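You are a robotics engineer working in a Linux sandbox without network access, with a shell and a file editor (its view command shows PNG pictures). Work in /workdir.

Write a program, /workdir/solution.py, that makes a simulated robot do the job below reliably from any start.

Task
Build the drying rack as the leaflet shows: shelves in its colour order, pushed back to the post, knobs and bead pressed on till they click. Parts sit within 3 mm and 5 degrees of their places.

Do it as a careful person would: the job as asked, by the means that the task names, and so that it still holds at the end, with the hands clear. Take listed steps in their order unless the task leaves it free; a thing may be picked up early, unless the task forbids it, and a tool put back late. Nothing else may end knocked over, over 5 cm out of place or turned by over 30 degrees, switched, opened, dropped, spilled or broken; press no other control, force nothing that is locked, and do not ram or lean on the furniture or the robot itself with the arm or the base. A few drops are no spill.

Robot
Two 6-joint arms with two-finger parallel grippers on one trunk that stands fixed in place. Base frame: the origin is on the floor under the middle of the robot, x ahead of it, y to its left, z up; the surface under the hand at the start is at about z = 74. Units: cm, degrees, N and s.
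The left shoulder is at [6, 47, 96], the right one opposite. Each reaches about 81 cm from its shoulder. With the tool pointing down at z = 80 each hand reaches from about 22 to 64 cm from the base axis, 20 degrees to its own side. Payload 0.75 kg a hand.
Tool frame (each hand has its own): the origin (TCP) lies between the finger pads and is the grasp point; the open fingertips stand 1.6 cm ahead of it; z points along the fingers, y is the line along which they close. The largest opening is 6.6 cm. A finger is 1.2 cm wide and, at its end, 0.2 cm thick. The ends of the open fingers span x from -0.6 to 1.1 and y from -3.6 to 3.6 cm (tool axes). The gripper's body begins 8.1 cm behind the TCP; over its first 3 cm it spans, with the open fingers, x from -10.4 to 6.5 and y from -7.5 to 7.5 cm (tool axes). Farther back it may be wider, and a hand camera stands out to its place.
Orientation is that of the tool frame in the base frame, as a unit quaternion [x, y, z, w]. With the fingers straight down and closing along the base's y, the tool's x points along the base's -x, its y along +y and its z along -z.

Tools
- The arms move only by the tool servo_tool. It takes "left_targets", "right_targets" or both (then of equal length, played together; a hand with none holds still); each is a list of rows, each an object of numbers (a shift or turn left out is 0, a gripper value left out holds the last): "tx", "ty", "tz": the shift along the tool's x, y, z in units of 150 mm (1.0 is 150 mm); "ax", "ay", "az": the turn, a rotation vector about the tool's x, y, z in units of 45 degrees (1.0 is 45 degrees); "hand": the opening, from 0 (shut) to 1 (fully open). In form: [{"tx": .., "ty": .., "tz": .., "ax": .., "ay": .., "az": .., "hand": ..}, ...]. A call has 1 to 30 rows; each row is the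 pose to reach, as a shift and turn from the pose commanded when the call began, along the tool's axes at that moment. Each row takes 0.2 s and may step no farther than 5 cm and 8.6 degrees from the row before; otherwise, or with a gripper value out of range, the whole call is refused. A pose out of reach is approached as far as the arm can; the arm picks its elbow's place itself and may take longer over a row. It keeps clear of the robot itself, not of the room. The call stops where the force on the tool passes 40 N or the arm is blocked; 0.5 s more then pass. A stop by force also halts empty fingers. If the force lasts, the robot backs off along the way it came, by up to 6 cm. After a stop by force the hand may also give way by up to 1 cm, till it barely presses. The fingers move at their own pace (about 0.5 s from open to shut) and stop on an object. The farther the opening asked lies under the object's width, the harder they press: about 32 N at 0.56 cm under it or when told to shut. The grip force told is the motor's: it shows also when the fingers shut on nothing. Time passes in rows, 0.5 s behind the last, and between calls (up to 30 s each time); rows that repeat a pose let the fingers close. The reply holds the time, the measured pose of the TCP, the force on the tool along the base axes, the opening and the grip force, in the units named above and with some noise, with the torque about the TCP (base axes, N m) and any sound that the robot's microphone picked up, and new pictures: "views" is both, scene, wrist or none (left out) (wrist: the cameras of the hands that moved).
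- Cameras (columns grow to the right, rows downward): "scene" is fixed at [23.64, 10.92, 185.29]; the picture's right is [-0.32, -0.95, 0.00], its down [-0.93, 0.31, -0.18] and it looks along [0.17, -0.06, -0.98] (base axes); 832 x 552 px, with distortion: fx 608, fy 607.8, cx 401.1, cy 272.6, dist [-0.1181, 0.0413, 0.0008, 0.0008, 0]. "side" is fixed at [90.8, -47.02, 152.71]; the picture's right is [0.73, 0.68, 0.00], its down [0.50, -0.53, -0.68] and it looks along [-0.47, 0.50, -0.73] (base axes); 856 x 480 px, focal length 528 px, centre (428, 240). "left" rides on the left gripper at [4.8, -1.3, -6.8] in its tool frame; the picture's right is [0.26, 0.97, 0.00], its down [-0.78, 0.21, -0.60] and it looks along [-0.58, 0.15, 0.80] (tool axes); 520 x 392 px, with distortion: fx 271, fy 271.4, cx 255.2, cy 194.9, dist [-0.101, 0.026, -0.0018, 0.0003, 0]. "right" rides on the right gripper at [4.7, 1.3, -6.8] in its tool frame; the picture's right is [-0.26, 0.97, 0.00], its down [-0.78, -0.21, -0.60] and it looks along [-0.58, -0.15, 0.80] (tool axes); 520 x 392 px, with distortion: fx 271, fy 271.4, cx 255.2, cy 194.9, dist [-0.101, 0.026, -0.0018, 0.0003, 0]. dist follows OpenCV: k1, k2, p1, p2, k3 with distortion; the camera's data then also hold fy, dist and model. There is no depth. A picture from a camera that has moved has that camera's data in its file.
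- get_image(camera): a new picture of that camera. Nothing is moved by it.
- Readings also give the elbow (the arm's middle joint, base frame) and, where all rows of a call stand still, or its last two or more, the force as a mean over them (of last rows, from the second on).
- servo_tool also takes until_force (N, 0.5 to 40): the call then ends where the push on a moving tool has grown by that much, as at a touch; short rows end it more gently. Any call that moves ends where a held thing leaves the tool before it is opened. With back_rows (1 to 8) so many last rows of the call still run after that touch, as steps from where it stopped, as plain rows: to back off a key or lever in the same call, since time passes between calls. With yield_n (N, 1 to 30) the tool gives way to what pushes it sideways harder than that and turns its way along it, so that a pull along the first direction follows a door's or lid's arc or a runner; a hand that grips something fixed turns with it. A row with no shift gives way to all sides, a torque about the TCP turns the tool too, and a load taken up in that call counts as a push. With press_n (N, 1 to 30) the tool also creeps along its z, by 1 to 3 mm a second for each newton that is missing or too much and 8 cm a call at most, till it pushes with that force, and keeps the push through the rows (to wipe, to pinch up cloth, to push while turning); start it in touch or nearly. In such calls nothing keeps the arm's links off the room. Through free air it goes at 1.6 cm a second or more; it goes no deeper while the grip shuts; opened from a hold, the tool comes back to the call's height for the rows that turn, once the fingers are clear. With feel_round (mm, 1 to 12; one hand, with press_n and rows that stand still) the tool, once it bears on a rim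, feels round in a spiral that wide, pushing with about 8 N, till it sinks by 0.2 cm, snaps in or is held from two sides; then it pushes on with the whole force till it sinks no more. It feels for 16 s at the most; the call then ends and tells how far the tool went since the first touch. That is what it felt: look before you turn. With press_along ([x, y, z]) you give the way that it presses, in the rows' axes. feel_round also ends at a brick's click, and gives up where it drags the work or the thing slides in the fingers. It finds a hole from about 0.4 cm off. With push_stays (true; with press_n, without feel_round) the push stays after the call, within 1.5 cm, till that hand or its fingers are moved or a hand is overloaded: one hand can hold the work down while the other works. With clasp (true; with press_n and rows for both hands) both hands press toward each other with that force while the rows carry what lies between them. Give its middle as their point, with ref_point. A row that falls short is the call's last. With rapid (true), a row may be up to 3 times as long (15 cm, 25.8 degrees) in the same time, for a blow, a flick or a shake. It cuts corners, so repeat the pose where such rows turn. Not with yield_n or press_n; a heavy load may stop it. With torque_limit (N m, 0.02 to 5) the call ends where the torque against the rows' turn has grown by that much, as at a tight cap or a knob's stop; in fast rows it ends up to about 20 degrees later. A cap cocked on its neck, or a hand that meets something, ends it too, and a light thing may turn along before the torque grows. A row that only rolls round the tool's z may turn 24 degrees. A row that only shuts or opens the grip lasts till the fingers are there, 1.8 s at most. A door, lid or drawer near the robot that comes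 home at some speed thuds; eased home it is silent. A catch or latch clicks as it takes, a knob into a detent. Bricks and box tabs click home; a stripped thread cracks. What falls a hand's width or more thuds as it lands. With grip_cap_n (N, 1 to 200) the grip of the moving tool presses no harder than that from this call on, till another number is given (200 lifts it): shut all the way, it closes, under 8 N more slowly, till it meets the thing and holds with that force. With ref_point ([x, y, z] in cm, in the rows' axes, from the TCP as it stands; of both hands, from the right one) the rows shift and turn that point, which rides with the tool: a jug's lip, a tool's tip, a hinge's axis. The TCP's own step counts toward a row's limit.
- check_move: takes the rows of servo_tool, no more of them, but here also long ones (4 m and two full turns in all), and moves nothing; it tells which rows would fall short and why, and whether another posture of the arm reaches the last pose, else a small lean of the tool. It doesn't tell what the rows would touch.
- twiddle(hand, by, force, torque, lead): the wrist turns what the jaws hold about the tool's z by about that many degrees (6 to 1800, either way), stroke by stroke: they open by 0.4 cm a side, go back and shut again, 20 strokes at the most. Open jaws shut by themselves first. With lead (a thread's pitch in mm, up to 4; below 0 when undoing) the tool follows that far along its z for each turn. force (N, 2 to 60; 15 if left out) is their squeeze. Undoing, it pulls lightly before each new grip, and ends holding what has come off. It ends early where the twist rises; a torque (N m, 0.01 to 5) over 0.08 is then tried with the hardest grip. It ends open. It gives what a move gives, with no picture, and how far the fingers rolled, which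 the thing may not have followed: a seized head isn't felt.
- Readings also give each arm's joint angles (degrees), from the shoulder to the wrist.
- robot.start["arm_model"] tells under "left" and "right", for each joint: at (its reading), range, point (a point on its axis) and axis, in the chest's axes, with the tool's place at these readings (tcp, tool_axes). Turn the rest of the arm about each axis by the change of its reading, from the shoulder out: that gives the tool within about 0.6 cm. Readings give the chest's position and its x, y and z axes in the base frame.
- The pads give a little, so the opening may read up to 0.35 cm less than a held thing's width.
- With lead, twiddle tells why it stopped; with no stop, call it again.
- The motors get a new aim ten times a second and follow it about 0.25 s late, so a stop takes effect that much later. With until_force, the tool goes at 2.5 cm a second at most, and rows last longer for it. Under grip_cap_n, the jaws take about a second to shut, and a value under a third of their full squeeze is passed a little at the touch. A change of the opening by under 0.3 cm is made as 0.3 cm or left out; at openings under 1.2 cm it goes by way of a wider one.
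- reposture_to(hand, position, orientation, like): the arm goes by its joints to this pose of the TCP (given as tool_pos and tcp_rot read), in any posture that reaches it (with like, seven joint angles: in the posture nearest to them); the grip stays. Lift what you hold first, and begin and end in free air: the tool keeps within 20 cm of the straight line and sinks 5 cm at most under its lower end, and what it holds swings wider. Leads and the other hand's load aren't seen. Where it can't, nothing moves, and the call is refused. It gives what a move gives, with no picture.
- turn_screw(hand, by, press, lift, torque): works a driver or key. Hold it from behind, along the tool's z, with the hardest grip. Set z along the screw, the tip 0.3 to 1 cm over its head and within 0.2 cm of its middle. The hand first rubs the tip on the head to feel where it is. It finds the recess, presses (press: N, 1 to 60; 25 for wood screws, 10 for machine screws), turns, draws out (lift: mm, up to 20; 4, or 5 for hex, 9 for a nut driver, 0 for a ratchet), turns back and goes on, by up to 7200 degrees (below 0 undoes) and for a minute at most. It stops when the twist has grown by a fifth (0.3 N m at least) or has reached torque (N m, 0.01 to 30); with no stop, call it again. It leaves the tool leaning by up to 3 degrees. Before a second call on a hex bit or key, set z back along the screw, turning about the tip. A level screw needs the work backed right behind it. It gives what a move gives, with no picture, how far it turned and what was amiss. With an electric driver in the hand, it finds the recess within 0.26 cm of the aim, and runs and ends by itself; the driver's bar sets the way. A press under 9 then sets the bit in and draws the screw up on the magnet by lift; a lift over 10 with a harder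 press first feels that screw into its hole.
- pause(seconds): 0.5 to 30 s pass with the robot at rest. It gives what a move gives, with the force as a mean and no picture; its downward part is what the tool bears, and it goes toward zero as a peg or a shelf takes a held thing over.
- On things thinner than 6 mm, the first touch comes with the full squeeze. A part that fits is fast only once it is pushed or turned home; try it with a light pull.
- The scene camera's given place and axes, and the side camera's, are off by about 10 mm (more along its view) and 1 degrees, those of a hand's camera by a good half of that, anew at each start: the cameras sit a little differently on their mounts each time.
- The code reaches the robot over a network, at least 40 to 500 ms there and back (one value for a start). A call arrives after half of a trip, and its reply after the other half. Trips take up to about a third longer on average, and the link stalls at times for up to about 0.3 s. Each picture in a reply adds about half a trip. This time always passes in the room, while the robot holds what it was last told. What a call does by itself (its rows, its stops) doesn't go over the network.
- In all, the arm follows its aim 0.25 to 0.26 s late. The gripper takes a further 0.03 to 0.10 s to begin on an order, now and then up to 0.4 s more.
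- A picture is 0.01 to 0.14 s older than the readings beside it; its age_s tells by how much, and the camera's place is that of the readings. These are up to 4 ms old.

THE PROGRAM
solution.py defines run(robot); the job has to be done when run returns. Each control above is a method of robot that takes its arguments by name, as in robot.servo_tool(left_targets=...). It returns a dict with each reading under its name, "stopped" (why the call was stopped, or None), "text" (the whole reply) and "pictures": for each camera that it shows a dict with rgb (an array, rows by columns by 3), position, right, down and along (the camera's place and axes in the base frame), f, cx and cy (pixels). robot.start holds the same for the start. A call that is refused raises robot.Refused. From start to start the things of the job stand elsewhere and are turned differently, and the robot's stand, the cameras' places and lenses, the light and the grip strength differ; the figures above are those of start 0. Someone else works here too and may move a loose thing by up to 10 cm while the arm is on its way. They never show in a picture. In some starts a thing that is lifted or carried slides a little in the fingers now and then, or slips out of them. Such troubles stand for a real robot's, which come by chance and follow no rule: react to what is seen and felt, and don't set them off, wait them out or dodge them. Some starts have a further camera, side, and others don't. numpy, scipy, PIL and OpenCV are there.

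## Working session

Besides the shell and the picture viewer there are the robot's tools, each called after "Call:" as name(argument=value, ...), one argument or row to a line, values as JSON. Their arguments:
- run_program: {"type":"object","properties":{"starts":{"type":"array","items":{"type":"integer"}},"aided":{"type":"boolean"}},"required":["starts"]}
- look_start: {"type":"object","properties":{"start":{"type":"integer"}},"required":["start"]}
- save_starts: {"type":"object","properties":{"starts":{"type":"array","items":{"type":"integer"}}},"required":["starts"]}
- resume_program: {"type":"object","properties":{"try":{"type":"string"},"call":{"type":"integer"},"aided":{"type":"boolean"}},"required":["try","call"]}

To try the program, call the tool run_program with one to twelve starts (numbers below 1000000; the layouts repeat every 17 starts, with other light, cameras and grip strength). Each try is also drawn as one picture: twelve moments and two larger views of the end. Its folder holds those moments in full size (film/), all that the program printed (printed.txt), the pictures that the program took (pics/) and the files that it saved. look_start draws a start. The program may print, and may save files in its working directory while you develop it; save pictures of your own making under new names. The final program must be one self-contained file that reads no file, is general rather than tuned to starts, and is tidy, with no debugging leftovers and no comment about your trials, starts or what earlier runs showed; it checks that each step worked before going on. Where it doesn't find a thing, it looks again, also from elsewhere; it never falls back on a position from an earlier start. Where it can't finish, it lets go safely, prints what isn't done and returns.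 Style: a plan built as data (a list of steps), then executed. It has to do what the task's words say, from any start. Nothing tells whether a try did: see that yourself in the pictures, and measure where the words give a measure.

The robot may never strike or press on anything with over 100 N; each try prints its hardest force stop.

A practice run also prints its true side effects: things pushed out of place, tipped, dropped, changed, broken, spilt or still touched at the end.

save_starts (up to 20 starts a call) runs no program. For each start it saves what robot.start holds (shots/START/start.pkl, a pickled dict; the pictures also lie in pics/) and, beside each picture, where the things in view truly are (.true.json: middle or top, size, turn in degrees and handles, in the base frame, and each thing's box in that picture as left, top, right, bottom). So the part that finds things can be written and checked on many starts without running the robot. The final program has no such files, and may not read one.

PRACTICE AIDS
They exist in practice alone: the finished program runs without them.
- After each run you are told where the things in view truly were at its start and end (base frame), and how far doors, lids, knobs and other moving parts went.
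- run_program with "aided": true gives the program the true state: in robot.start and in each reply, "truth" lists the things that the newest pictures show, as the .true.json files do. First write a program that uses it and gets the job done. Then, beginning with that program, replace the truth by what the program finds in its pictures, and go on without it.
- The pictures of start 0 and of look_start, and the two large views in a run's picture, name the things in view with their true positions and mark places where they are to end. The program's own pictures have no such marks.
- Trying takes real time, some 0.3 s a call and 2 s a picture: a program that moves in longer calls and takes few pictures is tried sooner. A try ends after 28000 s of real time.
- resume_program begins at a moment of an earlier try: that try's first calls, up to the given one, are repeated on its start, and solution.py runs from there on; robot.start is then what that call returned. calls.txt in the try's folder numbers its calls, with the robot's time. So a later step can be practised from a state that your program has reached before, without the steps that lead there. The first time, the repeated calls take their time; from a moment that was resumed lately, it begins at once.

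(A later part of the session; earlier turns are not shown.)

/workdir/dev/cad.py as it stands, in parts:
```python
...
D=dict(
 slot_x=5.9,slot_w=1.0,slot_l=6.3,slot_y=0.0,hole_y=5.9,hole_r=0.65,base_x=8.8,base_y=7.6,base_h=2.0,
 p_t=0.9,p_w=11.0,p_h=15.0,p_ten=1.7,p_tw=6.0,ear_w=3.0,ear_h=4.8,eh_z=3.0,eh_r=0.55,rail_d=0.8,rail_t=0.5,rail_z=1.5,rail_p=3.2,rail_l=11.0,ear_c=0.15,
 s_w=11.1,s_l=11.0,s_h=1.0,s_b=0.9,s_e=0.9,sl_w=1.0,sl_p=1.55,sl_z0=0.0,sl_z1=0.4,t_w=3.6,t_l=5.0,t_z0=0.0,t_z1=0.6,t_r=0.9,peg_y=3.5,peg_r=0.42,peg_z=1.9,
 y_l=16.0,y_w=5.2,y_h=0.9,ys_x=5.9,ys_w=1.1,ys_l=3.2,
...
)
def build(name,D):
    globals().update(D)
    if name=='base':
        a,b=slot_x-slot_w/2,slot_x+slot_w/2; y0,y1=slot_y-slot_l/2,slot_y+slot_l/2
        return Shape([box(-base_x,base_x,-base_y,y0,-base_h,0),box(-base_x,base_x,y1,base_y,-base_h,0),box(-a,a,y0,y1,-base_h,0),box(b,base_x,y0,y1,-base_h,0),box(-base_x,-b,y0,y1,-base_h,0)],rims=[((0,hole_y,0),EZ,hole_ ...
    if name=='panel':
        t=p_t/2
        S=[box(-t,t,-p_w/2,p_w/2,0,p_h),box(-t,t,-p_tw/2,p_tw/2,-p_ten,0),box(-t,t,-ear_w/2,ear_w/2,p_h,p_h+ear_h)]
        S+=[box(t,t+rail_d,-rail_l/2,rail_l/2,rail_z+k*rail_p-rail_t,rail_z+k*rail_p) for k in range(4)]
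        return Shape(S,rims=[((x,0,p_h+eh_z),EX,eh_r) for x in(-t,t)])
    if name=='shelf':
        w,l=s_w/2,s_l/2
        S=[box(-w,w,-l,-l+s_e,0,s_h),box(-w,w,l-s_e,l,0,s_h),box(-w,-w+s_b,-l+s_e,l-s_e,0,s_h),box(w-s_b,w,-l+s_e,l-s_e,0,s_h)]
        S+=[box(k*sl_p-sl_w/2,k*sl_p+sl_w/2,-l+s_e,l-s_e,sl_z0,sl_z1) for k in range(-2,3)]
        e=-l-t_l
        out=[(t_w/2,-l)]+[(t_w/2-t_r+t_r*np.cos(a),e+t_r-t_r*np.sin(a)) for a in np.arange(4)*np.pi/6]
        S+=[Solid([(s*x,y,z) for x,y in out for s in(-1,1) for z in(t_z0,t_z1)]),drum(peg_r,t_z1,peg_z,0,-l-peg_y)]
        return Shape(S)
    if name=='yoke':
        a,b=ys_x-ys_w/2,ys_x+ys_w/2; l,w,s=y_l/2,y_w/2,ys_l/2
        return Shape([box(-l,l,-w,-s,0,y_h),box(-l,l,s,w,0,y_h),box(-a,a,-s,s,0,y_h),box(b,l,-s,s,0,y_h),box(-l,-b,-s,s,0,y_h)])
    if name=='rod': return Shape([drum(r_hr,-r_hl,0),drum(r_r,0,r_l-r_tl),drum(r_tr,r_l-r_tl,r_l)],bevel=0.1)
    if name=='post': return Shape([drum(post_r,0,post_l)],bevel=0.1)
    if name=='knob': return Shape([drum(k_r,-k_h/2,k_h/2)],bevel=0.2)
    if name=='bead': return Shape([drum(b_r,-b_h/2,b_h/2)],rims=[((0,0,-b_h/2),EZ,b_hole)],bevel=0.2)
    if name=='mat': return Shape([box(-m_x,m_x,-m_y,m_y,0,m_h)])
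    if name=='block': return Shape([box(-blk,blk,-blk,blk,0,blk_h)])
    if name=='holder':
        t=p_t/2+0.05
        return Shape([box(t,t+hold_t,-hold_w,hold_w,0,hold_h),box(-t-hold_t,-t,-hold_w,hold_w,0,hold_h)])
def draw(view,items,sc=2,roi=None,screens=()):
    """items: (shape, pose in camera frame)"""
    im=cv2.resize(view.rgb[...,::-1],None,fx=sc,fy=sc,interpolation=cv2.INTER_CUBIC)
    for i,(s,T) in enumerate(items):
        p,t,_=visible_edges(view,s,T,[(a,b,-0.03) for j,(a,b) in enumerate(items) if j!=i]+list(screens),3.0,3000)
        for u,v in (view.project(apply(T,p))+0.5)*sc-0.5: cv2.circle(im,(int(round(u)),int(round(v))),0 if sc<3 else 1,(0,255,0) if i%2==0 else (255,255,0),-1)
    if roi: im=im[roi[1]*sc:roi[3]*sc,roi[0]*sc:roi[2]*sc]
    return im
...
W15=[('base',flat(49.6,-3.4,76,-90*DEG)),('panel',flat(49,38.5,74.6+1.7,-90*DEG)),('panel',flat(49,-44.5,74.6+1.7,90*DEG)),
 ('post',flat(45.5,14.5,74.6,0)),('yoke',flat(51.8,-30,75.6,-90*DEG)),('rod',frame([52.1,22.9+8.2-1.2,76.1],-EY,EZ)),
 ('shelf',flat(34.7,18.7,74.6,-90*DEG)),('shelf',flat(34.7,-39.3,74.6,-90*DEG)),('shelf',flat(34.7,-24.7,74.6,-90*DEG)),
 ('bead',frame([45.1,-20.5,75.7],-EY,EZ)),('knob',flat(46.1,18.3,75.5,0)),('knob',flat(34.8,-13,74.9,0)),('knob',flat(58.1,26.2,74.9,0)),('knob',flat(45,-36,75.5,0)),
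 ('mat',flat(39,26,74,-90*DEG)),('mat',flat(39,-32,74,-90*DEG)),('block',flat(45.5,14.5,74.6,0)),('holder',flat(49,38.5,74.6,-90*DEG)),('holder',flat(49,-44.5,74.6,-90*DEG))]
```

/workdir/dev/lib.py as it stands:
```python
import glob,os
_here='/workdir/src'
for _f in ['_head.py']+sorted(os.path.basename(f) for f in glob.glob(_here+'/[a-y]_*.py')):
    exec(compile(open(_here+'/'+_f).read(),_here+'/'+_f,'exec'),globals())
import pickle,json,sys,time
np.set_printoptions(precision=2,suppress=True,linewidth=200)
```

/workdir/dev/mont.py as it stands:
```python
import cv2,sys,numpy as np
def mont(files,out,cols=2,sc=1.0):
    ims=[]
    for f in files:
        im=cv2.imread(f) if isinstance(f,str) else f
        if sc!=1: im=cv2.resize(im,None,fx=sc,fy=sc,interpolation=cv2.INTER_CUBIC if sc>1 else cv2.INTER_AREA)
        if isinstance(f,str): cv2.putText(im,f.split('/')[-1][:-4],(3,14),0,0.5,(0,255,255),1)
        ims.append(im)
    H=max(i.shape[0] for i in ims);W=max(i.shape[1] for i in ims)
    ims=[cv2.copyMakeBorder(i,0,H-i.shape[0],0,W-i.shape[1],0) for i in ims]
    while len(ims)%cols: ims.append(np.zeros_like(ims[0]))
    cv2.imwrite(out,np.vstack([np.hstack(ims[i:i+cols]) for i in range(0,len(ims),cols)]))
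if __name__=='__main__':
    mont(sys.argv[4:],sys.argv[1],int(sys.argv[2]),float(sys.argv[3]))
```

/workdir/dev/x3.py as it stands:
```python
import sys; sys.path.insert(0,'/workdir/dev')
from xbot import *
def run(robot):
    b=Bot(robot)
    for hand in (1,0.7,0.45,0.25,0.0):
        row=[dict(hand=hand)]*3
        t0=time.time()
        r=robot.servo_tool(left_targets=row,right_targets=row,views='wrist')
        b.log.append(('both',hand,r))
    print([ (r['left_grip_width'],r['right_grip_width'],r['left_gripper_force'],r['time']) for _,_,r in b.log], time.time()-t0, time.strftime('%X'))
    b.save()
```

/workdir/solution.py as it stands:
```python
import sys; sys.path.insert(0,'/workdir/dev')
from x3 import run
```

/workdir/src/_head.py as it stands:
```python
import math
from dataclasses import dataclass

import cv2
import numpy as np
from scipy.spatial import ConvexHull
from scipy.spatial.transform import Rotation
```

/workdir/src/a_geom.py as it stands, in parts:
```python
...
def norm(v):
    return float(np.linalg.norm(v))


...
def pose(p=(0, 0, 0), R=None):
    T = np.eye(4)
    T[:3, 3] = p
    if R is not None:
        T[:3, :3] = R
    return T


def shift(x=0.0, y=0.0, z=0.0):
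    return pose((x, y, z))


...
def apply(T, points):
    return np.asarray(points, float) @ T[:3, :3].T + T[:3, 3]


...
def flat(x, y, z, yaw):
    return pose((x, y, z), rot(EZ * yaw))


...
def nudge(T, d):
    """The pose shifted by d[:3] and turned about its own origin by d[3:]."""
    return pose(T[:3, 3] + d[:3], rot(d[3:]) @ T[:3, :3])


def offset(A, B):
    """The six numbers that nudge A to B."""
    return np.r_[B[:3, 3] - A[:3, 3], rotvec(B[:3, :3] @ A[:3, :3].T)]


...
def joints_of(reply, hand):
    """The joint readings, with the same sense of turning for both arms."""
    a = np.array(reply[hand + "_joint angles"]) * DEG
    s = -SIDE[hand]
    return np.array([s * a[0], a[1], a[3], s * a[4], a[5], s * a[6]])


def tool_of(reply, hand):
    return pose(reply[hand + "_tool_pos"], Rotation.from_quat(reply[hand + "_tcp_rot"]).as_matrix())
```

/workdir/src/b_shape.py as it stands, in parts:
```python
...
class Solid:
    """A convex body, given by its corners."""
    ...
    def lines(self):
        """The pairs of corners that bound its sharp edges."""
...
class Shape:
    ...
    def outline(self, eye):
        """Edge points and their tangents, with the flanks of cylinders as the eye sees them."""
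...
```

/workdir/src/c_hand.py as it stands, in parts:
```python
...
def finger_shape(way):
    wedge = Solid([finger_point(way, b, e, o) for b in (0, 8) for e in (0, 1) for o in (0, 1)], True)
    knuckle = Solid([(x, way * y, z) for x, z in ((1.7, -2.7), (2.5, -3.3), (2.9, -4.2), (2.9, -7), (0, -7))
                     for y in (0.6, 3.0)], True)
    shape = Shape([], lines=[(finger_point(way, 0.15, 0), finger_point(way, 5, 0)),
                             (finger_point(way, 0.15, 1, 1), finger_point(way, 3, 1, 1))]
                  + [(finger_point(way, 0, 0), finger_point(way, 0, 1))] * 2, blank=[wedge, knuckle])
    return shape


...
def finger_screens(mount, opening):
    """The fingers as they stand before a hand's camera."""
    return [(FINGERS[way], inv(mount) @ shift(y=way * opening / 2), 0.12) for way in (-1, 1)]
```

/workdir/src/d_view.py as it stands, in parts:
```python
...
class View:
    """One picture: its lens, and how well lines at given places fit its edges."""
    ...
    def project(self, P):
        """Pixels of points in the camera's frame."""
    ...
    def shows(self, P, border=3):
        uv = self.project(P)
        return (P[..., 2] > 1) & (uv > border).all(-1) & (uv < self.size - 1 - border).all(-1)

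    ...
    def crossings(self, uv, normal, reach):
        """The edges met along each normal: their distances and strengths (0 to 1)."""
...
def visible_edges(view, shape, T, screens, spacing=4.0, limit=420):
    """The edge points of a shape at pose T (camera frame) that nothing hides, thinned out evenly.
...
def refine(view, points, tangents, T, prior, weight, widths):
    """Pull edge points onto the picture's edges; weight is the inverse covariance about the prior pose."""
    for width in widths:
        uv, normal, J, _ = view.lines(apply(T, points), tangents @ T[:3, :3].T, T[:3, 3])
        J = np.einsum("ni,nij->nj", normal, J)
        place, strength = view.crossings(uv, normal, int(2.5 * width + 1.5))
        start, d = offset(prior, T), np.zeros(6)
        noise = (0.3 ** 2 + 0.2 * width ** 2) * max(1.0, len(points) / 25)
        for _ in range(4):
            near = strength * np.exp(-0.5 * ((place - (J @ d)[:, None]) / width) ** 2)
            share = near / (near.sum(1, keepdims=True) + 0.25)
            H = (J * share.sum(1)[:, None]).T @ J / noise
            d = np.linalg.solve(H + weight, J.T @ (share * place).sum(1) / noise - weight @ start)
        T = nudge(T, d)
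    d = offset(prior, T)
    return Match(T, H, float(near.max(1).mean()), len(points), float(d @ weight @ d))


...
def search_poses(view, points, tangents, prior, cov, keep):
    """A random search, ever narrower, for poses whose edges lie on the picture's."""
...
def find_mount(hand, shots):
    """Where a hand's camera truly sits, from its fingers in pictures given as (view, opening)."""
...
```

View /workdir/v/a.png

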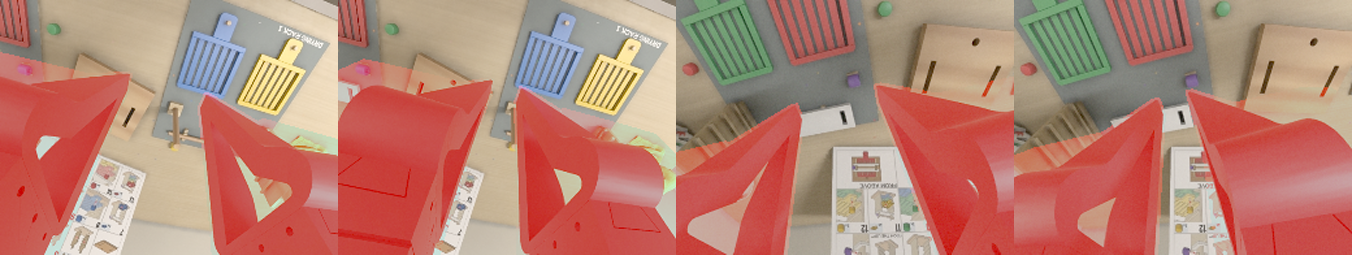

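```bash
cd /workdir; sed -i 's/((1.7, -2.7), (2.5, -3.3), (2.9, -4.2), (2.9, -7), (0, -7))/((1.6, -2.7), (2.3, -3.3), (2.65, -4.2), (2.65, -7), (0, -7))/' src/c_hand.py; cd dev; sed -i 's/slot_y=0.0,hole_y=5.9/slot_y=-0.8,hole_y=5.7/; s/peg_y=3.5/peg_y=3.3/; s/s_w=11.1,/s_w=10.9,/' cad.py; cat > ba.py <<'EOF'
from cad import *
from mont import mont
def load(runs):
    V=[]
    for run in runs:
        st,log=pickle.load(open(f'/workdir/runs/{run}/log.pkl','rb'))
        M={h:find_mount(h,[(View(st['pictures'][h]),6.6)])[0] for h in SIDE}
        seq=[(h,None,st) for h in SIDE]+log
        n=0
        for h,C,r in seq:
            if h in SIDE and r.get('pictures') and h in r['pictures']:
                p=r['pictures'][h]
                V.append(dict(run=run,h=h,v=View(p),M=M[h],T=tool_of(r,h),C=tool_of(r,h)@M[h],q=joints_of(r,h),w=r[h+'_grip_width'],r=r,cmd=C,t=r['time']))
    return V
def gather(o,S,W,spacing=4):
    Ci=inv(o['C']); items=[(S[n],Ci@T) for n,T in W]; out=[]
    for i,(s,T) in enumerate(items):
        if W[i][0]=='panel' and W[i][1][1,3]<0 and o['run'].startswith('004') and o['t']>50: continue
        if not o['v'].shows(apply(T,s.corners),-150).any(): continue
        p,t,idx=visible_edges(o['v'],s,T,[(a,b,0.0) for j,(a,b) in enumerate(items) if j!=i]+finger_screens(o['M'],o['w']),spacing,900)
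        far=np.linalg.norm(apply(T,p),axis=1)<55
        if far.sum()>5: out.append((i,p[far],t[far],idx[far]))
    return out
if __name__=='__main__':
    V=load(['003_start15','004_start15','004_start32'])
    S={n:build(n,D) for n in set(n for n,_ in W15)}
    keep=[]
    for o in V:
        best=None
        for rep in range(2):
            g=gather(o,S,W15)
            if not g or sum(len(x[1]) for x in g)<150: break
            p=np.concatenate([apply(W15[i][1],p) for i,p,t,_ in g]); t=np.concatenate([t@W15[i][1][:3,:3].T for i,p,t,_ in g])
            o0=o['T'][:3,3]; T=inv(o['C'])@shift(*o0); p=p-o0
            cov=np.diag([0.6]*3+[3*DEG]*3)**2*(1 if rep==0 else 0.1); W=np.linalg.inv(cov)
            ms=[refine(o['v'],p,t,s,T,W,(3,2,1.5,1)) for s in search_poses(o['v'],p,t,T,cov,8)]
            best=max(ms,key=lambda m:m.support); o['C']=shift(*o0)@inv(best.pose)
        if best is not None:
            print(o['run'],o['h'],o['t'],round(best.support,2),best.count,offset(o['T'],o['C']@inv(o['M']))*[1,1,1,57.3,57.3,57.3]); o['sup']=best.support
            o['v'].maps={}; keep.append(o)
    pickle.dump([(o['run'],o['h'],o['t'],o['C'],o['sup']) for o in keep],open('cams.pkl','wb'))
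EOF
time python3 ba.py
```

```text
003_start15 left 0.0 0.56 1261 [ 0.17  0.27  0.03  1.03 -1.08  1.05]
003_start15 right 0.0 0.61 1522 [ 0.07 -0.45  0.03 -0.39  1.23 -0.93]
003_start15 left 10.6 0.66 530 [-0.12 -0.41  0.1   1.13  0.07  0.65]
003_start15 left 15.3 0.47 1085 [ 0.66  0.06  0.01  0.99 -0.03 -0.05]
003_start15 left 17.2 0.4 981 [ 0.55 -0.45  0.41 -0.92 -0.85 -0.37]
003_start15 left 23.9 0.6 679 [ 0.06 -0.02  0.17  1.54  0.08  0.55]
003_start15 left 29.9 0.54 640 [ 0.2  -0.57  0.35 -0.4  -1.23 -0.87]
003_start15 left 31.6 0.69 213 [ 0.09 -0.45  0.76 -0.74  0.98 -0.45]
003_start15 left 34.1 0.69 657 [0.09 0.13 0.19 1.03 0.37 0.96]
003_start15 right 36.8 0.6 875 [ 0.08 -0.21 -0.05 -0.58  1.26 -1.22]
003_start15 right 38.7 0.61 767 [ 0.02  0.03  0.07 -0.84  1.32 -1.2 ]
003_start15 right 41.4 0.64 677 [ 1.03 -0.17  0.54  1.25 -1.78 -1.26]
003_start15 right 46.5 0.55 779 [ 0.33 -0.4   0.09 -0.82 -0.05 -2.64]
003_start15 right 48.4 0.47 1109 [ 0.34 -0.22  0.18 -1.34 -0.89 -2.51]
003_start15 right 53.1 0.56 254 [ 0.3  -0.54 -0.02  1.28  1.9  -0.76]
003_start15 right 55.3 0.65 262 [ 0.65 -0.14  0.88  1.34 -1.43 -0.79]
004_start15 left 0.0 0.56 1261 [ 0.17  0.27  0.03  1.03 -1.08  1.05]
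004_start15 right 0.0 0.61 1522 [ 0.07 -0.45  0.03 -0.39  1.23 -0.93]
004_start15 left 1.9 0.47 1257 [ 0.59  0.1  -0.09  1.47  0.04  0.06]
004_start15 left 3.5 0.52 953 [ 0.55  0.14  0.14  1.43  3.36 -0.11]
004_start15 left 7.4 0.51 1371 [ 0.25 -0.25 -0.21  0.37  1.69 -1.05]
004_start15 left 8.6 0.46 1140 [ 0.24 -0.33 -0.15 -0.06  1.87 -1.23]
004_start15 left 14.3 0.49 840 [ 0.31 -0.02  0.28  1.98 -0.96  1.09]
004_start15 left 15.5 0.47 529 [ 0.54  0.62  0.39 -2.78 -0.02  1.35]
004_start15 left 17.5 0.62 879 [ 0.12  0.    0.21  0.85 -0.4   0.42]
004_start15 left 18.8 0.54 858 [ 0.11 -0.07 -0.31  1.27 -1.71  0.1 ]
004_start15 left 22.9 0.65 690 [ 0.12 -0.05  0.12  2.17  0.26  0.97]
004_start15 left 26.9 0.78 634 [ 0.02 -0.12 -0.05  0.6   0.5  -0.02]
004_start15 left 31.9 0.56 559 [-0.02 -0.35  0.06  1.47 -0.53  1.57]
004_start15 left 33.4 0.63 419 [-0.12  0.04  0.48  0.78  1.9   0.04]
004_start15 right 39.6 0.66 622 [ 0.02 -0.26  0.06  0.06  1.19 -0.99]
004_start15 right 42.5 0.62 1105 [ 0.03 -0.02 -0.01  0.29  2.17 -0.87]
004_start15 right 45.3 0.6 799 [ 0.12  0.1   0.15 -1.    1.84 -1.16]
004_start15 right 49.6 0.52 1493 [ 0.05 -0.45  0.1  -0.24  0.4  -1.23]
004_start15 right 51.7 0.61 277 [-0.4   0.1  -0.21 -2.29 -0.65 -1.71]
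004_start15 right 53.1 0.67 247 [-0.01 -0.54  0.04 -0.61  0.05 -2.43]
004_start15 right 59.8 0.45 2113 [ 0.67 -0.28  0.12 -0.06  2.21 -1.17]
004_start15 right 61.8 0.62 614 [ 0.14 -0.03  0.06 -0.91  1.72 -1.34]
004_start15 right 63.3 0.69 305 [ 0.25 -0.48 -0.3   0.67  1.78 -0.69]
004_start32 left 0.0 0.53 1202 [ 0.4   0.24 -0.31  1.44 -1.16  0.91]
004_start32 right 0.0 0.61 1582 [ 0.27 -0.54  0.24 -0.51  1.42 -1.14]
004_start32 left 1.9 0.46 1142 [ 0.51  0.06 -0.4   2.16 -0.38  0.34]
004_start32 left 3.6 0.51 866 [0.55 0.1  0.08 1.56 3.48 0.14]
004_start32 left 7.6 0.52 1255 [ 0.28 -0.25 -0.19  0.23  1.55 -0.84]
004_start32 left 8.8 0.49 1075 [ 0.26 -0.34 -0.17 -0.17  1.65 -1.11]
004_start32 left 14.6 0.48 778 [ 0.31 -0.07  0.27  2.04 -0.73  1.45]
004_start32 left 16.0 0.49 494 [ 0.45  0.5   0.32 -1.04 -0.46  1.5 ]
004_start32 left 17.9 0.59 893 [ 0.14 -0.04  0.21  1.15 -0.33  0.69]
004_start32 left 19.3 0.53 963 [ 0.03 -0.13  0.05  1.16 -0.64  0.33]
004_start32 left 23.6 0.63 627 [ 0.1  -0.06  0.09  2.23  0.11  1.02]
004_start32 left 27.8 0.77 669 [ 0.01 -0.17 -0.1   0.55  0.43  0.15]
004_start32 left 33.1 0.53 559 [ 0.04 -0.19  0.06  1.4  -0.51  1.68]
004_start32 left 34.6 0.69 409 [-0.17 -0.13  0.47  1.32  1.18  0.85]
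004_start32 right 41.4 0.64 589 [-0.   -0.27  0.01 -0.07  0.99 -1.17]
004_start32 right 44.3 0.65 1044 [ 0.02 -0.01 -0.01  0.18  2.23 -1.04]
004_start32 right 47.3 0.6 714 [ 0.05  0.04  0.16 -0.95  1.67 -1.15]
004_start32 right 51.7 0.55 1002 [ 0.03 -0.43  0.09 -0.56  0.62 -1.3 ]
004_start32 right 54.0 0.62 189 [-0.48  0.38 -0.09 -1.74 -0.57 -0.1 ]
004_start32 right 55.6 0.62 192 [-0.15 -0.22  0.07 -0.83 -0.19 -0.91]
004_start32 right 62.2 0.43 1665 [ 0.67 -0.21  0.18 -0.32  2.31 -1.29]
004_start32 right 64.3 0.5 518 [ 0.08 -0.04  0.05 -0.85  1.6  -1.57]
004_start32 right 65.9 0.67 266 [ 0.12 -0.52 -0.22  0.84  1.14 -0.55]
real	0m28.305s
user	0m39.238s
sys	0m0.834s
```

```bash
cd /workdir/dev; cat > ba2.py <<'EOF'
from ba import *
import scipy.sparse as sp, scipy.sparse.linalg as spl
USE={'base':'slot_x slot_w slot_l slot_y hole_y hole_r base_x base_y base_h','panel':'p_t p_w p_h ear_w ear_h eh_z eh_r rail_d rail_t rail_z rail_p rail_l',
'shelf':'s_w s_l s_h s_b s_e sl_w sl_p sl_z1 t_w t_l t_z1 t_r peg_y peg_r peg_z','yoke':'y_l y_w y_h ys_x ys_w ys_l','rod':'r_r r_l r_hr r_hl r_tr r_tl','post':'post_r post_l','knob':'k_r k_h','bead':'b_r b_h b_hole','block':'blk blk_h','holder':'hold_w hold_t hold_h','mat':'m_x m_y m_h'}
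USE={k:v.split() for k,v in USE.items()}; names=[x for v in USE.values() for x in v]
def run(V,W,D,widths,fixed_sig=0.05):
  D0=dict(D); W0=list(W); W=list(W)
  for width in widths:
    S={n:build(n,D) for n in USE}
    dS={k:build(n,{**D,k:D[k]+2e-4}) for n in USE for k in USE[n]}
    nd=len(names); no=len(W); N=nd+6*no+6*len(V); H=np.zeros((N,N)); b=np.zeros(N); sup={}
    for vi,o in enumerate(V):
        v=o['v']; Ci=inv(o['C'])
        for i,p,t,idx in gather(o,S,W):
            n,Tw=W[i]; T=Ci@Tw; eye=inv(T)[:3,3]; P=apply(T,p)
            uv,nr,J,_=v.lines(P,t@T[:3,:3].T,T[:3,3]); J=np.einsum('ni,nij->nj',nr,J)
            pl,st=v.crossings(uv,nr,int(2.5*width+2)); near=st*np.exp(-0.5*(pl/width)**2); sh=near/(near.sum(1,keepdims=True)+0.25)
            wt=sh.sum(1); tg=(sh*pl).sum(1)/(wt+1e-9); sup.setdefault(n,[]).extend(near.max(1))
            cols=[];Js=[]
            full=S[n].outline(eye)[0]
            for k in USE[n]:
                f=dS[k].outline(eye)[0]
                if f.shape!=full.shape: continue
                dp=(f-full)[idx]/2e-4
                if np.abs(dp).max()>20: continue
                Js.append(((dp@T[:3,:3].T)*J[:,:3]).sum(1)); cols.append(names.index(k))
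            Jo=np.c_[J[:,:3]@Ci[:3,:3],J[:,3:]@Ci[:3,:3]]
            Jc=-np.c_[J[:,:3],np.cross(P,J[:,:3])]
            A=np.c_[np.array(Js).T.reshape(len(p),-1),Jo,Jc]; cols+=list(range(nd+6*i,nd+6*i+6))+list(range(nd+6*no+6*vi,nd+6*no+6*vi+6))
            H[np.ix_(cols,cols)]+=(A*wt[:,None]).T@A/4; b[cols]+=A.T@(wt*tg)/4
    for k,nm in enumerate(names): H[k,k]+=1/0.3**2; b[k]+=(D0[nm]-D[nm])/0.3**2
    for i in range(no):
        n=W[i][0]; sg=np.array([0.04,0.04,0.01,0.1*DEG,0.1*DEG,0.3*DEG])
        if n=='panel': sg[:]=[0.1,0.1,0.3,0.5*DEG,0.5*DEG,0.5*DEG]
        if n=='shelf': sg[:2]=0.2
        if n in('rod','bead','yoke'): sg[:3]=0.1
        s=slice(nd+6*i,nd+6*i+6); H[s,s]+=np.diag(1/sg**2); b[s]+=offset(W[i][1],W0[i][1])/sg**2
    for j in range(nd+6*no,N): H[j,j]+=1
    x=np.linalg.solve(H,b)
    for k,nm in enumerate(names): D[nm]+=x[k]
    W=[(n,nudge(T,x[nd+6*i:nd+6*i+6])) for i,(n,T) in enumerate(W)]
    for vi,o in enumerate(V): d=x[nd+6*no+6*vi:][:6]; o['C']=o['C']@pose(d[:3],rot(d[3:]))
    print(width,{n:round(float(np.mean(s)),2) for n,s in sup.items()})
  print({k:round(float(D[k]),3) for k in names})
  for (n,T),(_,T0) in zip(W,W0):
      if n in('panel','shelf','rod','bead','yoke','base','holder'): print(n,offset(T0,T)*[1,1,1,57,57,57],end='; ')
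  return W,D
if __name__=='__main__':
    V=load(['003_start15','004_start15','004_start32']); cams={(a,b,c):(C,s) for a,b,c,C,s in pickle.load(open('cams.pkl','rb'))}
    V=[o for o in V if (o['run'],o['h'],o['t']) in cams and not (o['h']=='right' and 50<o['t']<57 and o['run'][:3]=='004')]
    for o in V: o['C']=cams[o['run'],o['h'],o['t']][0]
    W,D=run(V,W15,D,(5,4,3,3,2,2,1.5,1.5,1,1,1))
    pickle.dump((W,D,[(o['run'],o['h'],o['t'],o['C']) for o in V]),open('ba.pkl','wb'))
EOF
time python3 ba2.py
```

```text
5 {'base': 0.87, 'panel': 0.81, 'post': 0.9, 'rod': 0.77, 'shelf': 0.87, 'knob': 0.92, 'mat': 0.87, 'block': 0.76, 'holder': 0.82, 'yoke': 0.9, 'bead': 0.86}
4 {'base': 0.88, 'panel': 0.8, 'post': 0.88, 'rod': 0.79, 'shelf': 0.88, 'knob': 0.91, 'mat': 0.85, 'block': 0.8, 'holder': 0.85, 'yoke': 0.91, 'bead': 0.83}
3 {'base': 0.86, 'panel': 0.77, 'post': 0.85, 'rod': 0.79, 'shelf': 0.84, 'knob': 0.9, 'mat': 0.83, 'block': 0.79, 'holder': 0.8, 'yoke': 0.89, 'bead': 0.82}
3 {'base': 0.89, 'panel': 0.78, 'post': 0.88, 'rod': 0.8, 'shelf': 0.87, 'knob': 0.91, 'mat': 0.84, 'block': 0.81, 'holder': 0.8, 'yoke': 0.92, 'bead': 0.83}
2 {'base': 0.86, 'panel': 0.73, 'post': 0.84, 'rod': 0.77, 'shelf': 0.84, 'knob': 0.89, 'mat': 0.79, 'block': 0.8, 'holder': 0.72, 'yoke': 0.9, 'bead': 0.79}
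2 {'base': 0.89, 'panel': 0.68, 'post': 0.87, 'rod': 0.77, 'shelf': 0.89, 'knob': 0.9, 'mat': 0.82, 'block': 0.79, 'holder': 0.75, 'yoke': 0.92, 'bead': 0.8}
1.5 {'base': 0.87, 'panel': 0.63, 'post': 0.86, 'rod': 0.74, 'shelf': 0.88, 'knob': 0.87, 'mat': 0.81, 'block': 0.78, 'holder': 0.67, 'yoke': 0.91, 'bead': 0.77}
1.5 {'base': 0.88, 'panel': 0.64, 'post': 0.86, 'rod': 0.68, 'shelf': 0.89, 'knob': 0.88, 'mat': 0.82, 'block': 0.78, 'holder': 0.69, 'yoke': 0.92, 'bead': 0.77}
1 {'base': 0.85, 'panel': 0.56, 'post': 0.83, 'rod': 0.61, 'shelf': 0.85, 'knob': 0.83, 'mat': 0.77, 'block': 0.76, 'holder': 0.6, 'yoke': 0.89, 'bead': 0.71}
1 {'base': 0.85, 'panel': 0.57, 'post': 0.84, 'rod': 0.61, 'shelf': 0.85, 'knob': 0.83, 'mat': 0.78, 'block': 0.76, 'holder': 0.63, 'yoke': 0.9, 'bead': 0.71}
1 {'base': 0.85, 'panel': 0.57, 'post': 0.84, 'rod': 0.61, 'shelf': 0.85, 'knob': 0.84, 'mat': 0.78, 'block': 0.77, 'holder': 0.65, 'yoke': 0.9, 'bead': 0.72}
{'slot_x': 6.09, 'slot_w': 0.96, 'slot_l': 6.073, 'slot_y': -0.796, 'hole_y': 5.63, 'hole_r': 0.614, 'base_x': 8.786, 'base_y': 7.596, 'base_h': 1.757, 'p_t': 0.864, 'p_w': 10.985, 'p_h': 15.197, 'ear_w': 3.174, 'ear_h': 4.784, 'eh_z': 3.271, 'eh_r': 0.573, 'rail_d': 0.816, 'rail_t': 0.671, 'rail_z': 1.5, 'rail_p': 3.236, 'rail_l': 10.973, 's_w': 11.128, 's_l': 11.503, 's_h': 0.825, 's_b': 0.966, 's_e': 0.941, 'sl_w': 1.082, 'sl_p': 1.713, 'sl_z1': 0.336, 't_w': 3.383, 't_l': 4.584, 't_z1': 0.82, 't_r': 0.75, 'peg_y': 3.092, 'peg_r': 0.39, 'peg_z': 1.784, 'y_l': 16.075, 'y_w': 5.219, 'y_h': 0.861, 'ys_x': 6.139, 'ys_w': 1.003, 'ys_l': 3.293, 'r_r': 0.462, 'r_l': 15.334, 'r_hr': 1.052, 'r_hl': 1.712, 'r_tr': 0.375, 'r_tl': 0.921, 'post_r': 0.591, 'post_l': 14.973, 'k_r': 1.035, 'k_h': 1.805, 'b_r': 1.085, 'b_h': 2.019, 'b_hole': 0.488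, 'blk': 1.505, 'blk_h': 1.378, 'hold_w': 4.82, 'hold_t': 0.864, 'hold_h': 1.699, 'm_x': 15.038, 'm_y': 16.544, 'm_h': 0.545}
base [ 0.02  0.02 -0.    0.04 -0.01  0.19]; panel [ 0.04  0.1  -0.28 -0.32 -0.22 -0.3 ]; panel [-0.02  0.02 -0.17  0.05 -0.03  0.19]; yoke [ 0.05 -0.05  0.02 -0.02 -0.03 -0.04]; rod [-0.01 -0.53  0.03 -0.11  0.   -0.07]; shelf [-0.23  0.04  0.02 -0.01 -0.05  0.09]; shelf [-0.24 -0.11  0.   -0.02 -0.03 -0.12]; shelf [-0.23 -0.02  0.01  0.04 -0.09 -0.03]; bead [ 0.07  0.03 -0.01 -0.    0.   -0.06]; holder [-0.   -0.11  0.    0.04  0.03 -0.04]; holder [ 0.02  0.05  0.    0.02 -0.   -0.04]; 
real	1m1.095s
user	0m59.947s
sys	0m0.591s
```

```bash
cd /workdir/dev; cat > t6.py <<'EOF'
from ba import *
W,D,cams=pickle.load(open('ba.pkl','rb')); cams={(a,b,c):C for a,b,c,C in cams}
V=load(['004_start15']); V=[o for o in V if (o['run'],o['h'],o['t']) in cams]
S={n:build(n,D) for n,_ in W}
def crop(t,P,r,sc,over=True):
    o=min(V,key=lambda o:abs(o['t']-t)+100*(t==0)); C=cams[o['run'],o['h'],o['t']]
    u,v=o['v'].project(apply(inv(C),P)).astype(int); u=np.clip(u,r,520-r); v=np.clip(v,r,392-r)
    return draw(o['v'],[(S[n],inv(C)@T) for n,T in W] if over else [],sc,(u-r,v-r,u+r,v+r))
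out=[crop(15.5,[49,38.5,93.5],65,4),crop(17.5,[49,38.5,93.5],65,4),crop(18.8,[44,38,83],65,4),crop(22.9,[52.1,16,76],32,8),crop(22.9,[52.1,30,76],32,8),crop(49.6,[45.1,-20.5,75.7],32,8)]
mont(out,'/workdir/v/a.png',3,1)
EOF
python3 t6.py
```

```text
(no output)
```

View /workdir/v/a.png

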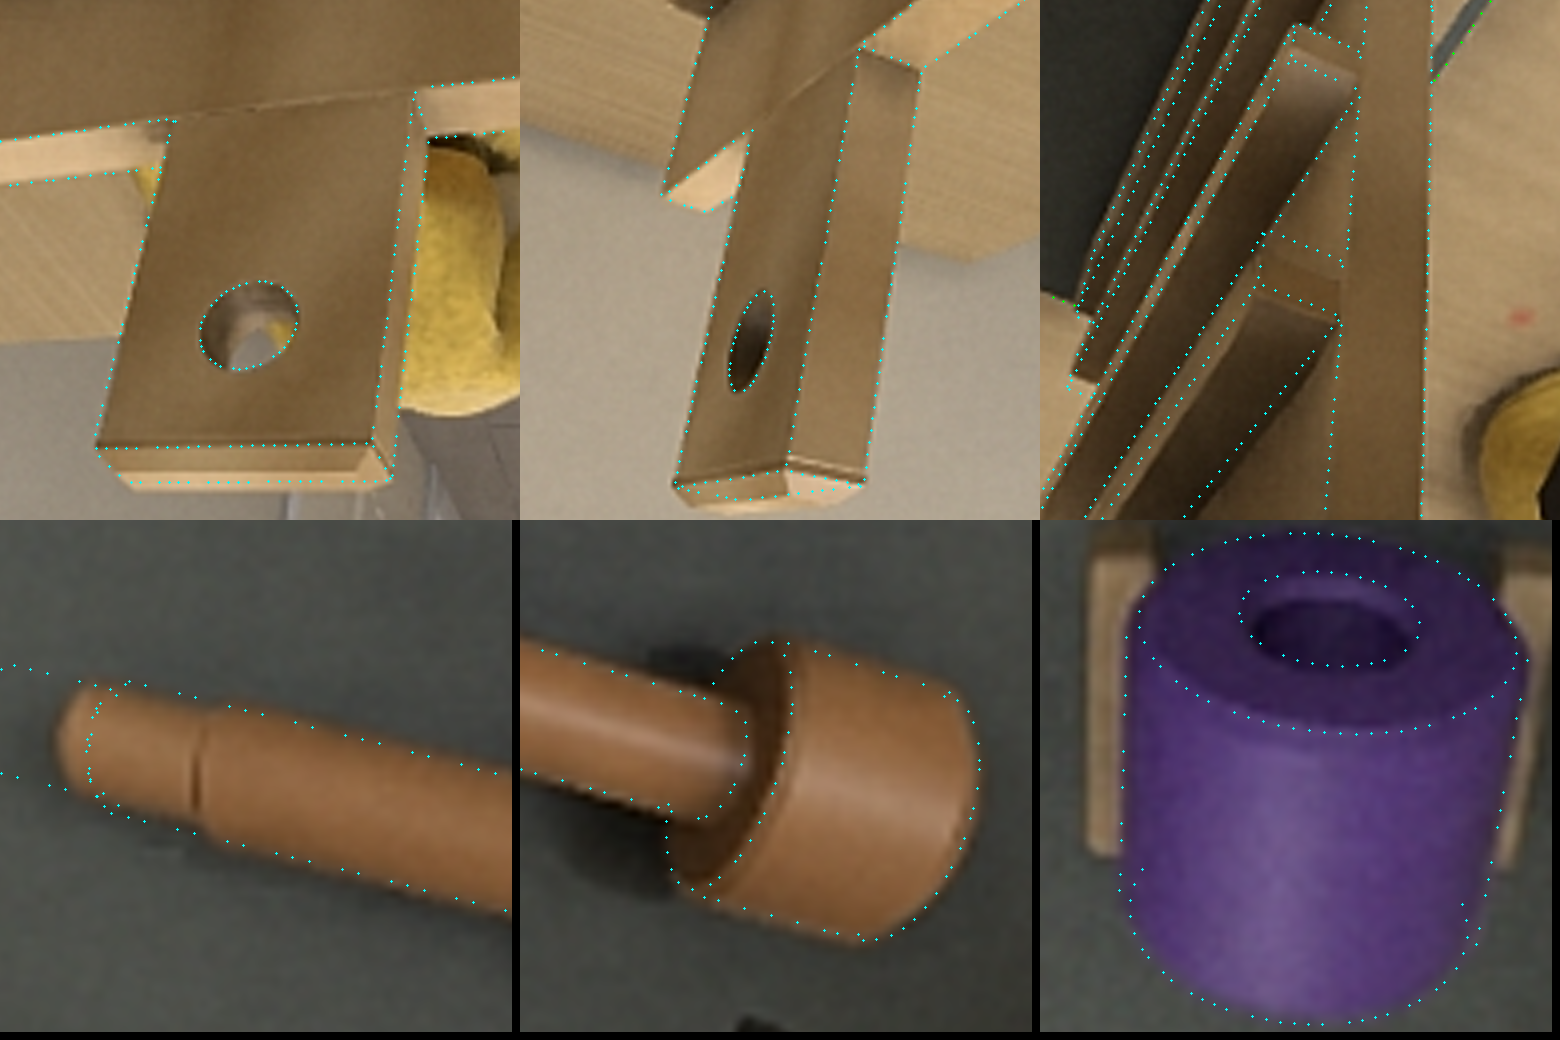

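```bash
cd /workdir/dev; python3 - <<'EOF'
import pickle,re
s=open('cad.py').read()
W,D,c=pickle.load(open('ba.pkl','rb'))
D={k:round(float(v),2) for k,v in D.items()}
D.update(r_l=14.7,r_tl=1.0,base_h=2.0,m_h=0.6,ear_h=5.0,ear_c=0.25,ear_cz=0.3,rc_l=0.8,rc_z=0.3,rail_t=0.6,s_c=0.3,s_cl=0.5,p_h=15.0,rail_z=1.4)
s=s[:s.index('D=dict(')]+'D='+repr(D)+'\n'+s[s.index('def build'):]
s=s.replace("box(-t,t,-ear_w/2,ear_w/2,p_h,p_h+ear_h)]","Solid([(a*(t-c),b*(ear_w/2-c),z) for a in(-1,1) for b in(-1,1) for c,z in((0,p_h),(0,p_h+ear_h-ear_cz),(ear_c,p_h+ear_h))])]")
s=s.replace("S+=[box(t,t+rail_d,-rail_l/2,rail_l/2,rail_z+k*rail_p-rail_t,rail_z+k*rail_p) for k in range(4)]","S+=[Solid([(x,b*(rail_l/2-dy),rail_z+k*rail_p-dz) for x in(t,t+rail_d) for b in(-1,1) for dy,dz in((0,rail_t),(0,rc_z),(rc_l,0))]) for k in range(4)]")
s=s.replace("box(-w,w,l-s_e,l,0,s_h),","Solid([(a*(w-dx),l-dy,z) for a in(-1,1) for z in(0,s_h) for dx,dy in((0,s_e),(0,s_cl),(s_c,0))]),")
s=s.replace("flat(34.7,","flat(34.45,").replace("22.9+8.2-1.2","22.9+8.2-1.7")
open('cad.py','w').write(s)
s=open('ba2.py').read()
s=s.replace("rail_p rail_l'","rail_p rail_l ear_c ear_cz rc_l rc_z'").replace("peg_r peg_z'","peg_r peg_z s_c s_cl'").replace(" base_h'","'").replace("m_y m_h","m_y")
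s=s.replace("cams={(a,b,c):(C,s) for a,b,c,C,s in pickle.load(open('cams.pkl','rb'))}","cams={(a,b,c):(C,0) for a,b,c,C in pickle.load(open('ba.pkl','rb'))[2]}").replace("(5,4,3,3,2,2,1.5,1.5,1,1,1)","(3,3,2,2,1.5,1.5,1,1,1,0.7,0.7)").replace("    print(width,{","    if width<1: print(width,{")
open('ba2.py','w').write(s)
EOF
python3 ba2.py; sed -i 's/^out=.*/out=[crop(48.4,[49,-44,84],100,3),crop(18.8,[44,38,83],50,6),crop(3.5,[40,14,75],50,6)]/; s/\[.004_start15.\]/["004_start15","003_start15"]/' t6.py; python3 t6.py
```

```text
0.7 {'base': 0.77, 'panel': 0.54, 'post': 0.8, 'rod': 0.61, 'shelf': 0.82, 'knob': 0.78, 'mat': 0.73, 'block': 0.74, 'holder': 0.59, 'yoke': 0.87, 'bead': 0.63}
0.7 {'base': 0.77, 'panel': 0.56, 'post': 0.81, 'rod': 0.62, 'shelf': 0.83, 'knob': 0.79, 'mat': 0.74, 'block': 0.74, 'holder': 0.57, 'yoke': 0.87, 'bead': 0.64}
{'slot_x': 6.088, 'slot_w': 0.966, 'slot_l': 6.077, 'slot_y': -0.795, 'hole_y': 5.629, 'hole_r': 0.615, 'base_x': 8.789, 'base_y': 7.592, 'p_t': 0.867, 'p_w': 11.081, 'p_h': 15.382, 'ear_w': 3.215, 'ear_h': 4.988, 'eh_z': 3.269, 'eh_r': 0.58, 'rail_d': 0.801, 'rail_t': 0.717, 'rail_z': 1.517, 'rail_p': 3.443, 'rail_l': 11.147, 'ear_c': 0.189, 'ear_cz': 0.204, 'rc_l': 0.694, 'rc_z': 0.377, 's_w': 11.128, 's_l': 11.506, 's_h': 0.825, 's_b': 0.969, 's_e': 0.943, 'sl_w': 1.083, 'sl_p': 1.712, 'sl_z1': 0.335, 't_w': 3.382, 't_l': 4.579, 't_z1': 0.822, 't_r': 0.756, 'peg_y': 3.09, 'peg_r': 0.393, 'peg_z': 1.771, 's_c': 0.406, 's_cl': 0.474, 'y_l': 16.022, 'y_w': 5.205, 'y_h': 0.863, 'ys_x': 6.115, 'ys_w': 0.998, 'ys_l': 3.285, 'r_r': 0.471, 'r_l': 14.571, 'r_hr': 1.061, 'r_hl': 1.721, 'r_tr': 0.377, 'r_tl': 0.986, 'post_r': 0.592, 'post_l': 14.972, 'k_r': 1.031, 'k_h': 1.811, 'b_r': 1.083, 'b_h': 2.016, 'b_hole': 0.496, 'blk': 1.507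, 'blk_h': 1.373, 'hold_w': 4.827, 'hold_t': 0.897, 'hold_h': 1.72, 'm_x': 15.014, 'm_y': 16.52}
base [0.02 0.03 0.   0.04 0.01 0.13]; panel [-0.    0.06 -0.26 -0.09 -0.2  -0.09]; panel [ 0.01  0.02 -0.27  0.6   0.22 -0.06]; yoke [ 0.02 -0.01  0.03 -0.07 -0.03 -0.03]; rod [-0.   -0.1   0.03 -0.02  0.   -0.05]; shelf [ 0.02  0.03  0.02 -0.01 -0.03  0.06]; shelf [ 0.01 -0.11  0.   -0.05 -0.02 -0.09]; shelf [ 0.02 -0.01  0.01  0.03 -0.11 -0.01]; bead [ 0.06  0.05 -0.01 -0.    0.   -0.04]; holder [-0.   -0.12 -0.    0.02  0.01 -0.02]; holder [ 0.02 -0.04  0.    0.02  0.01  0.01]; 
```

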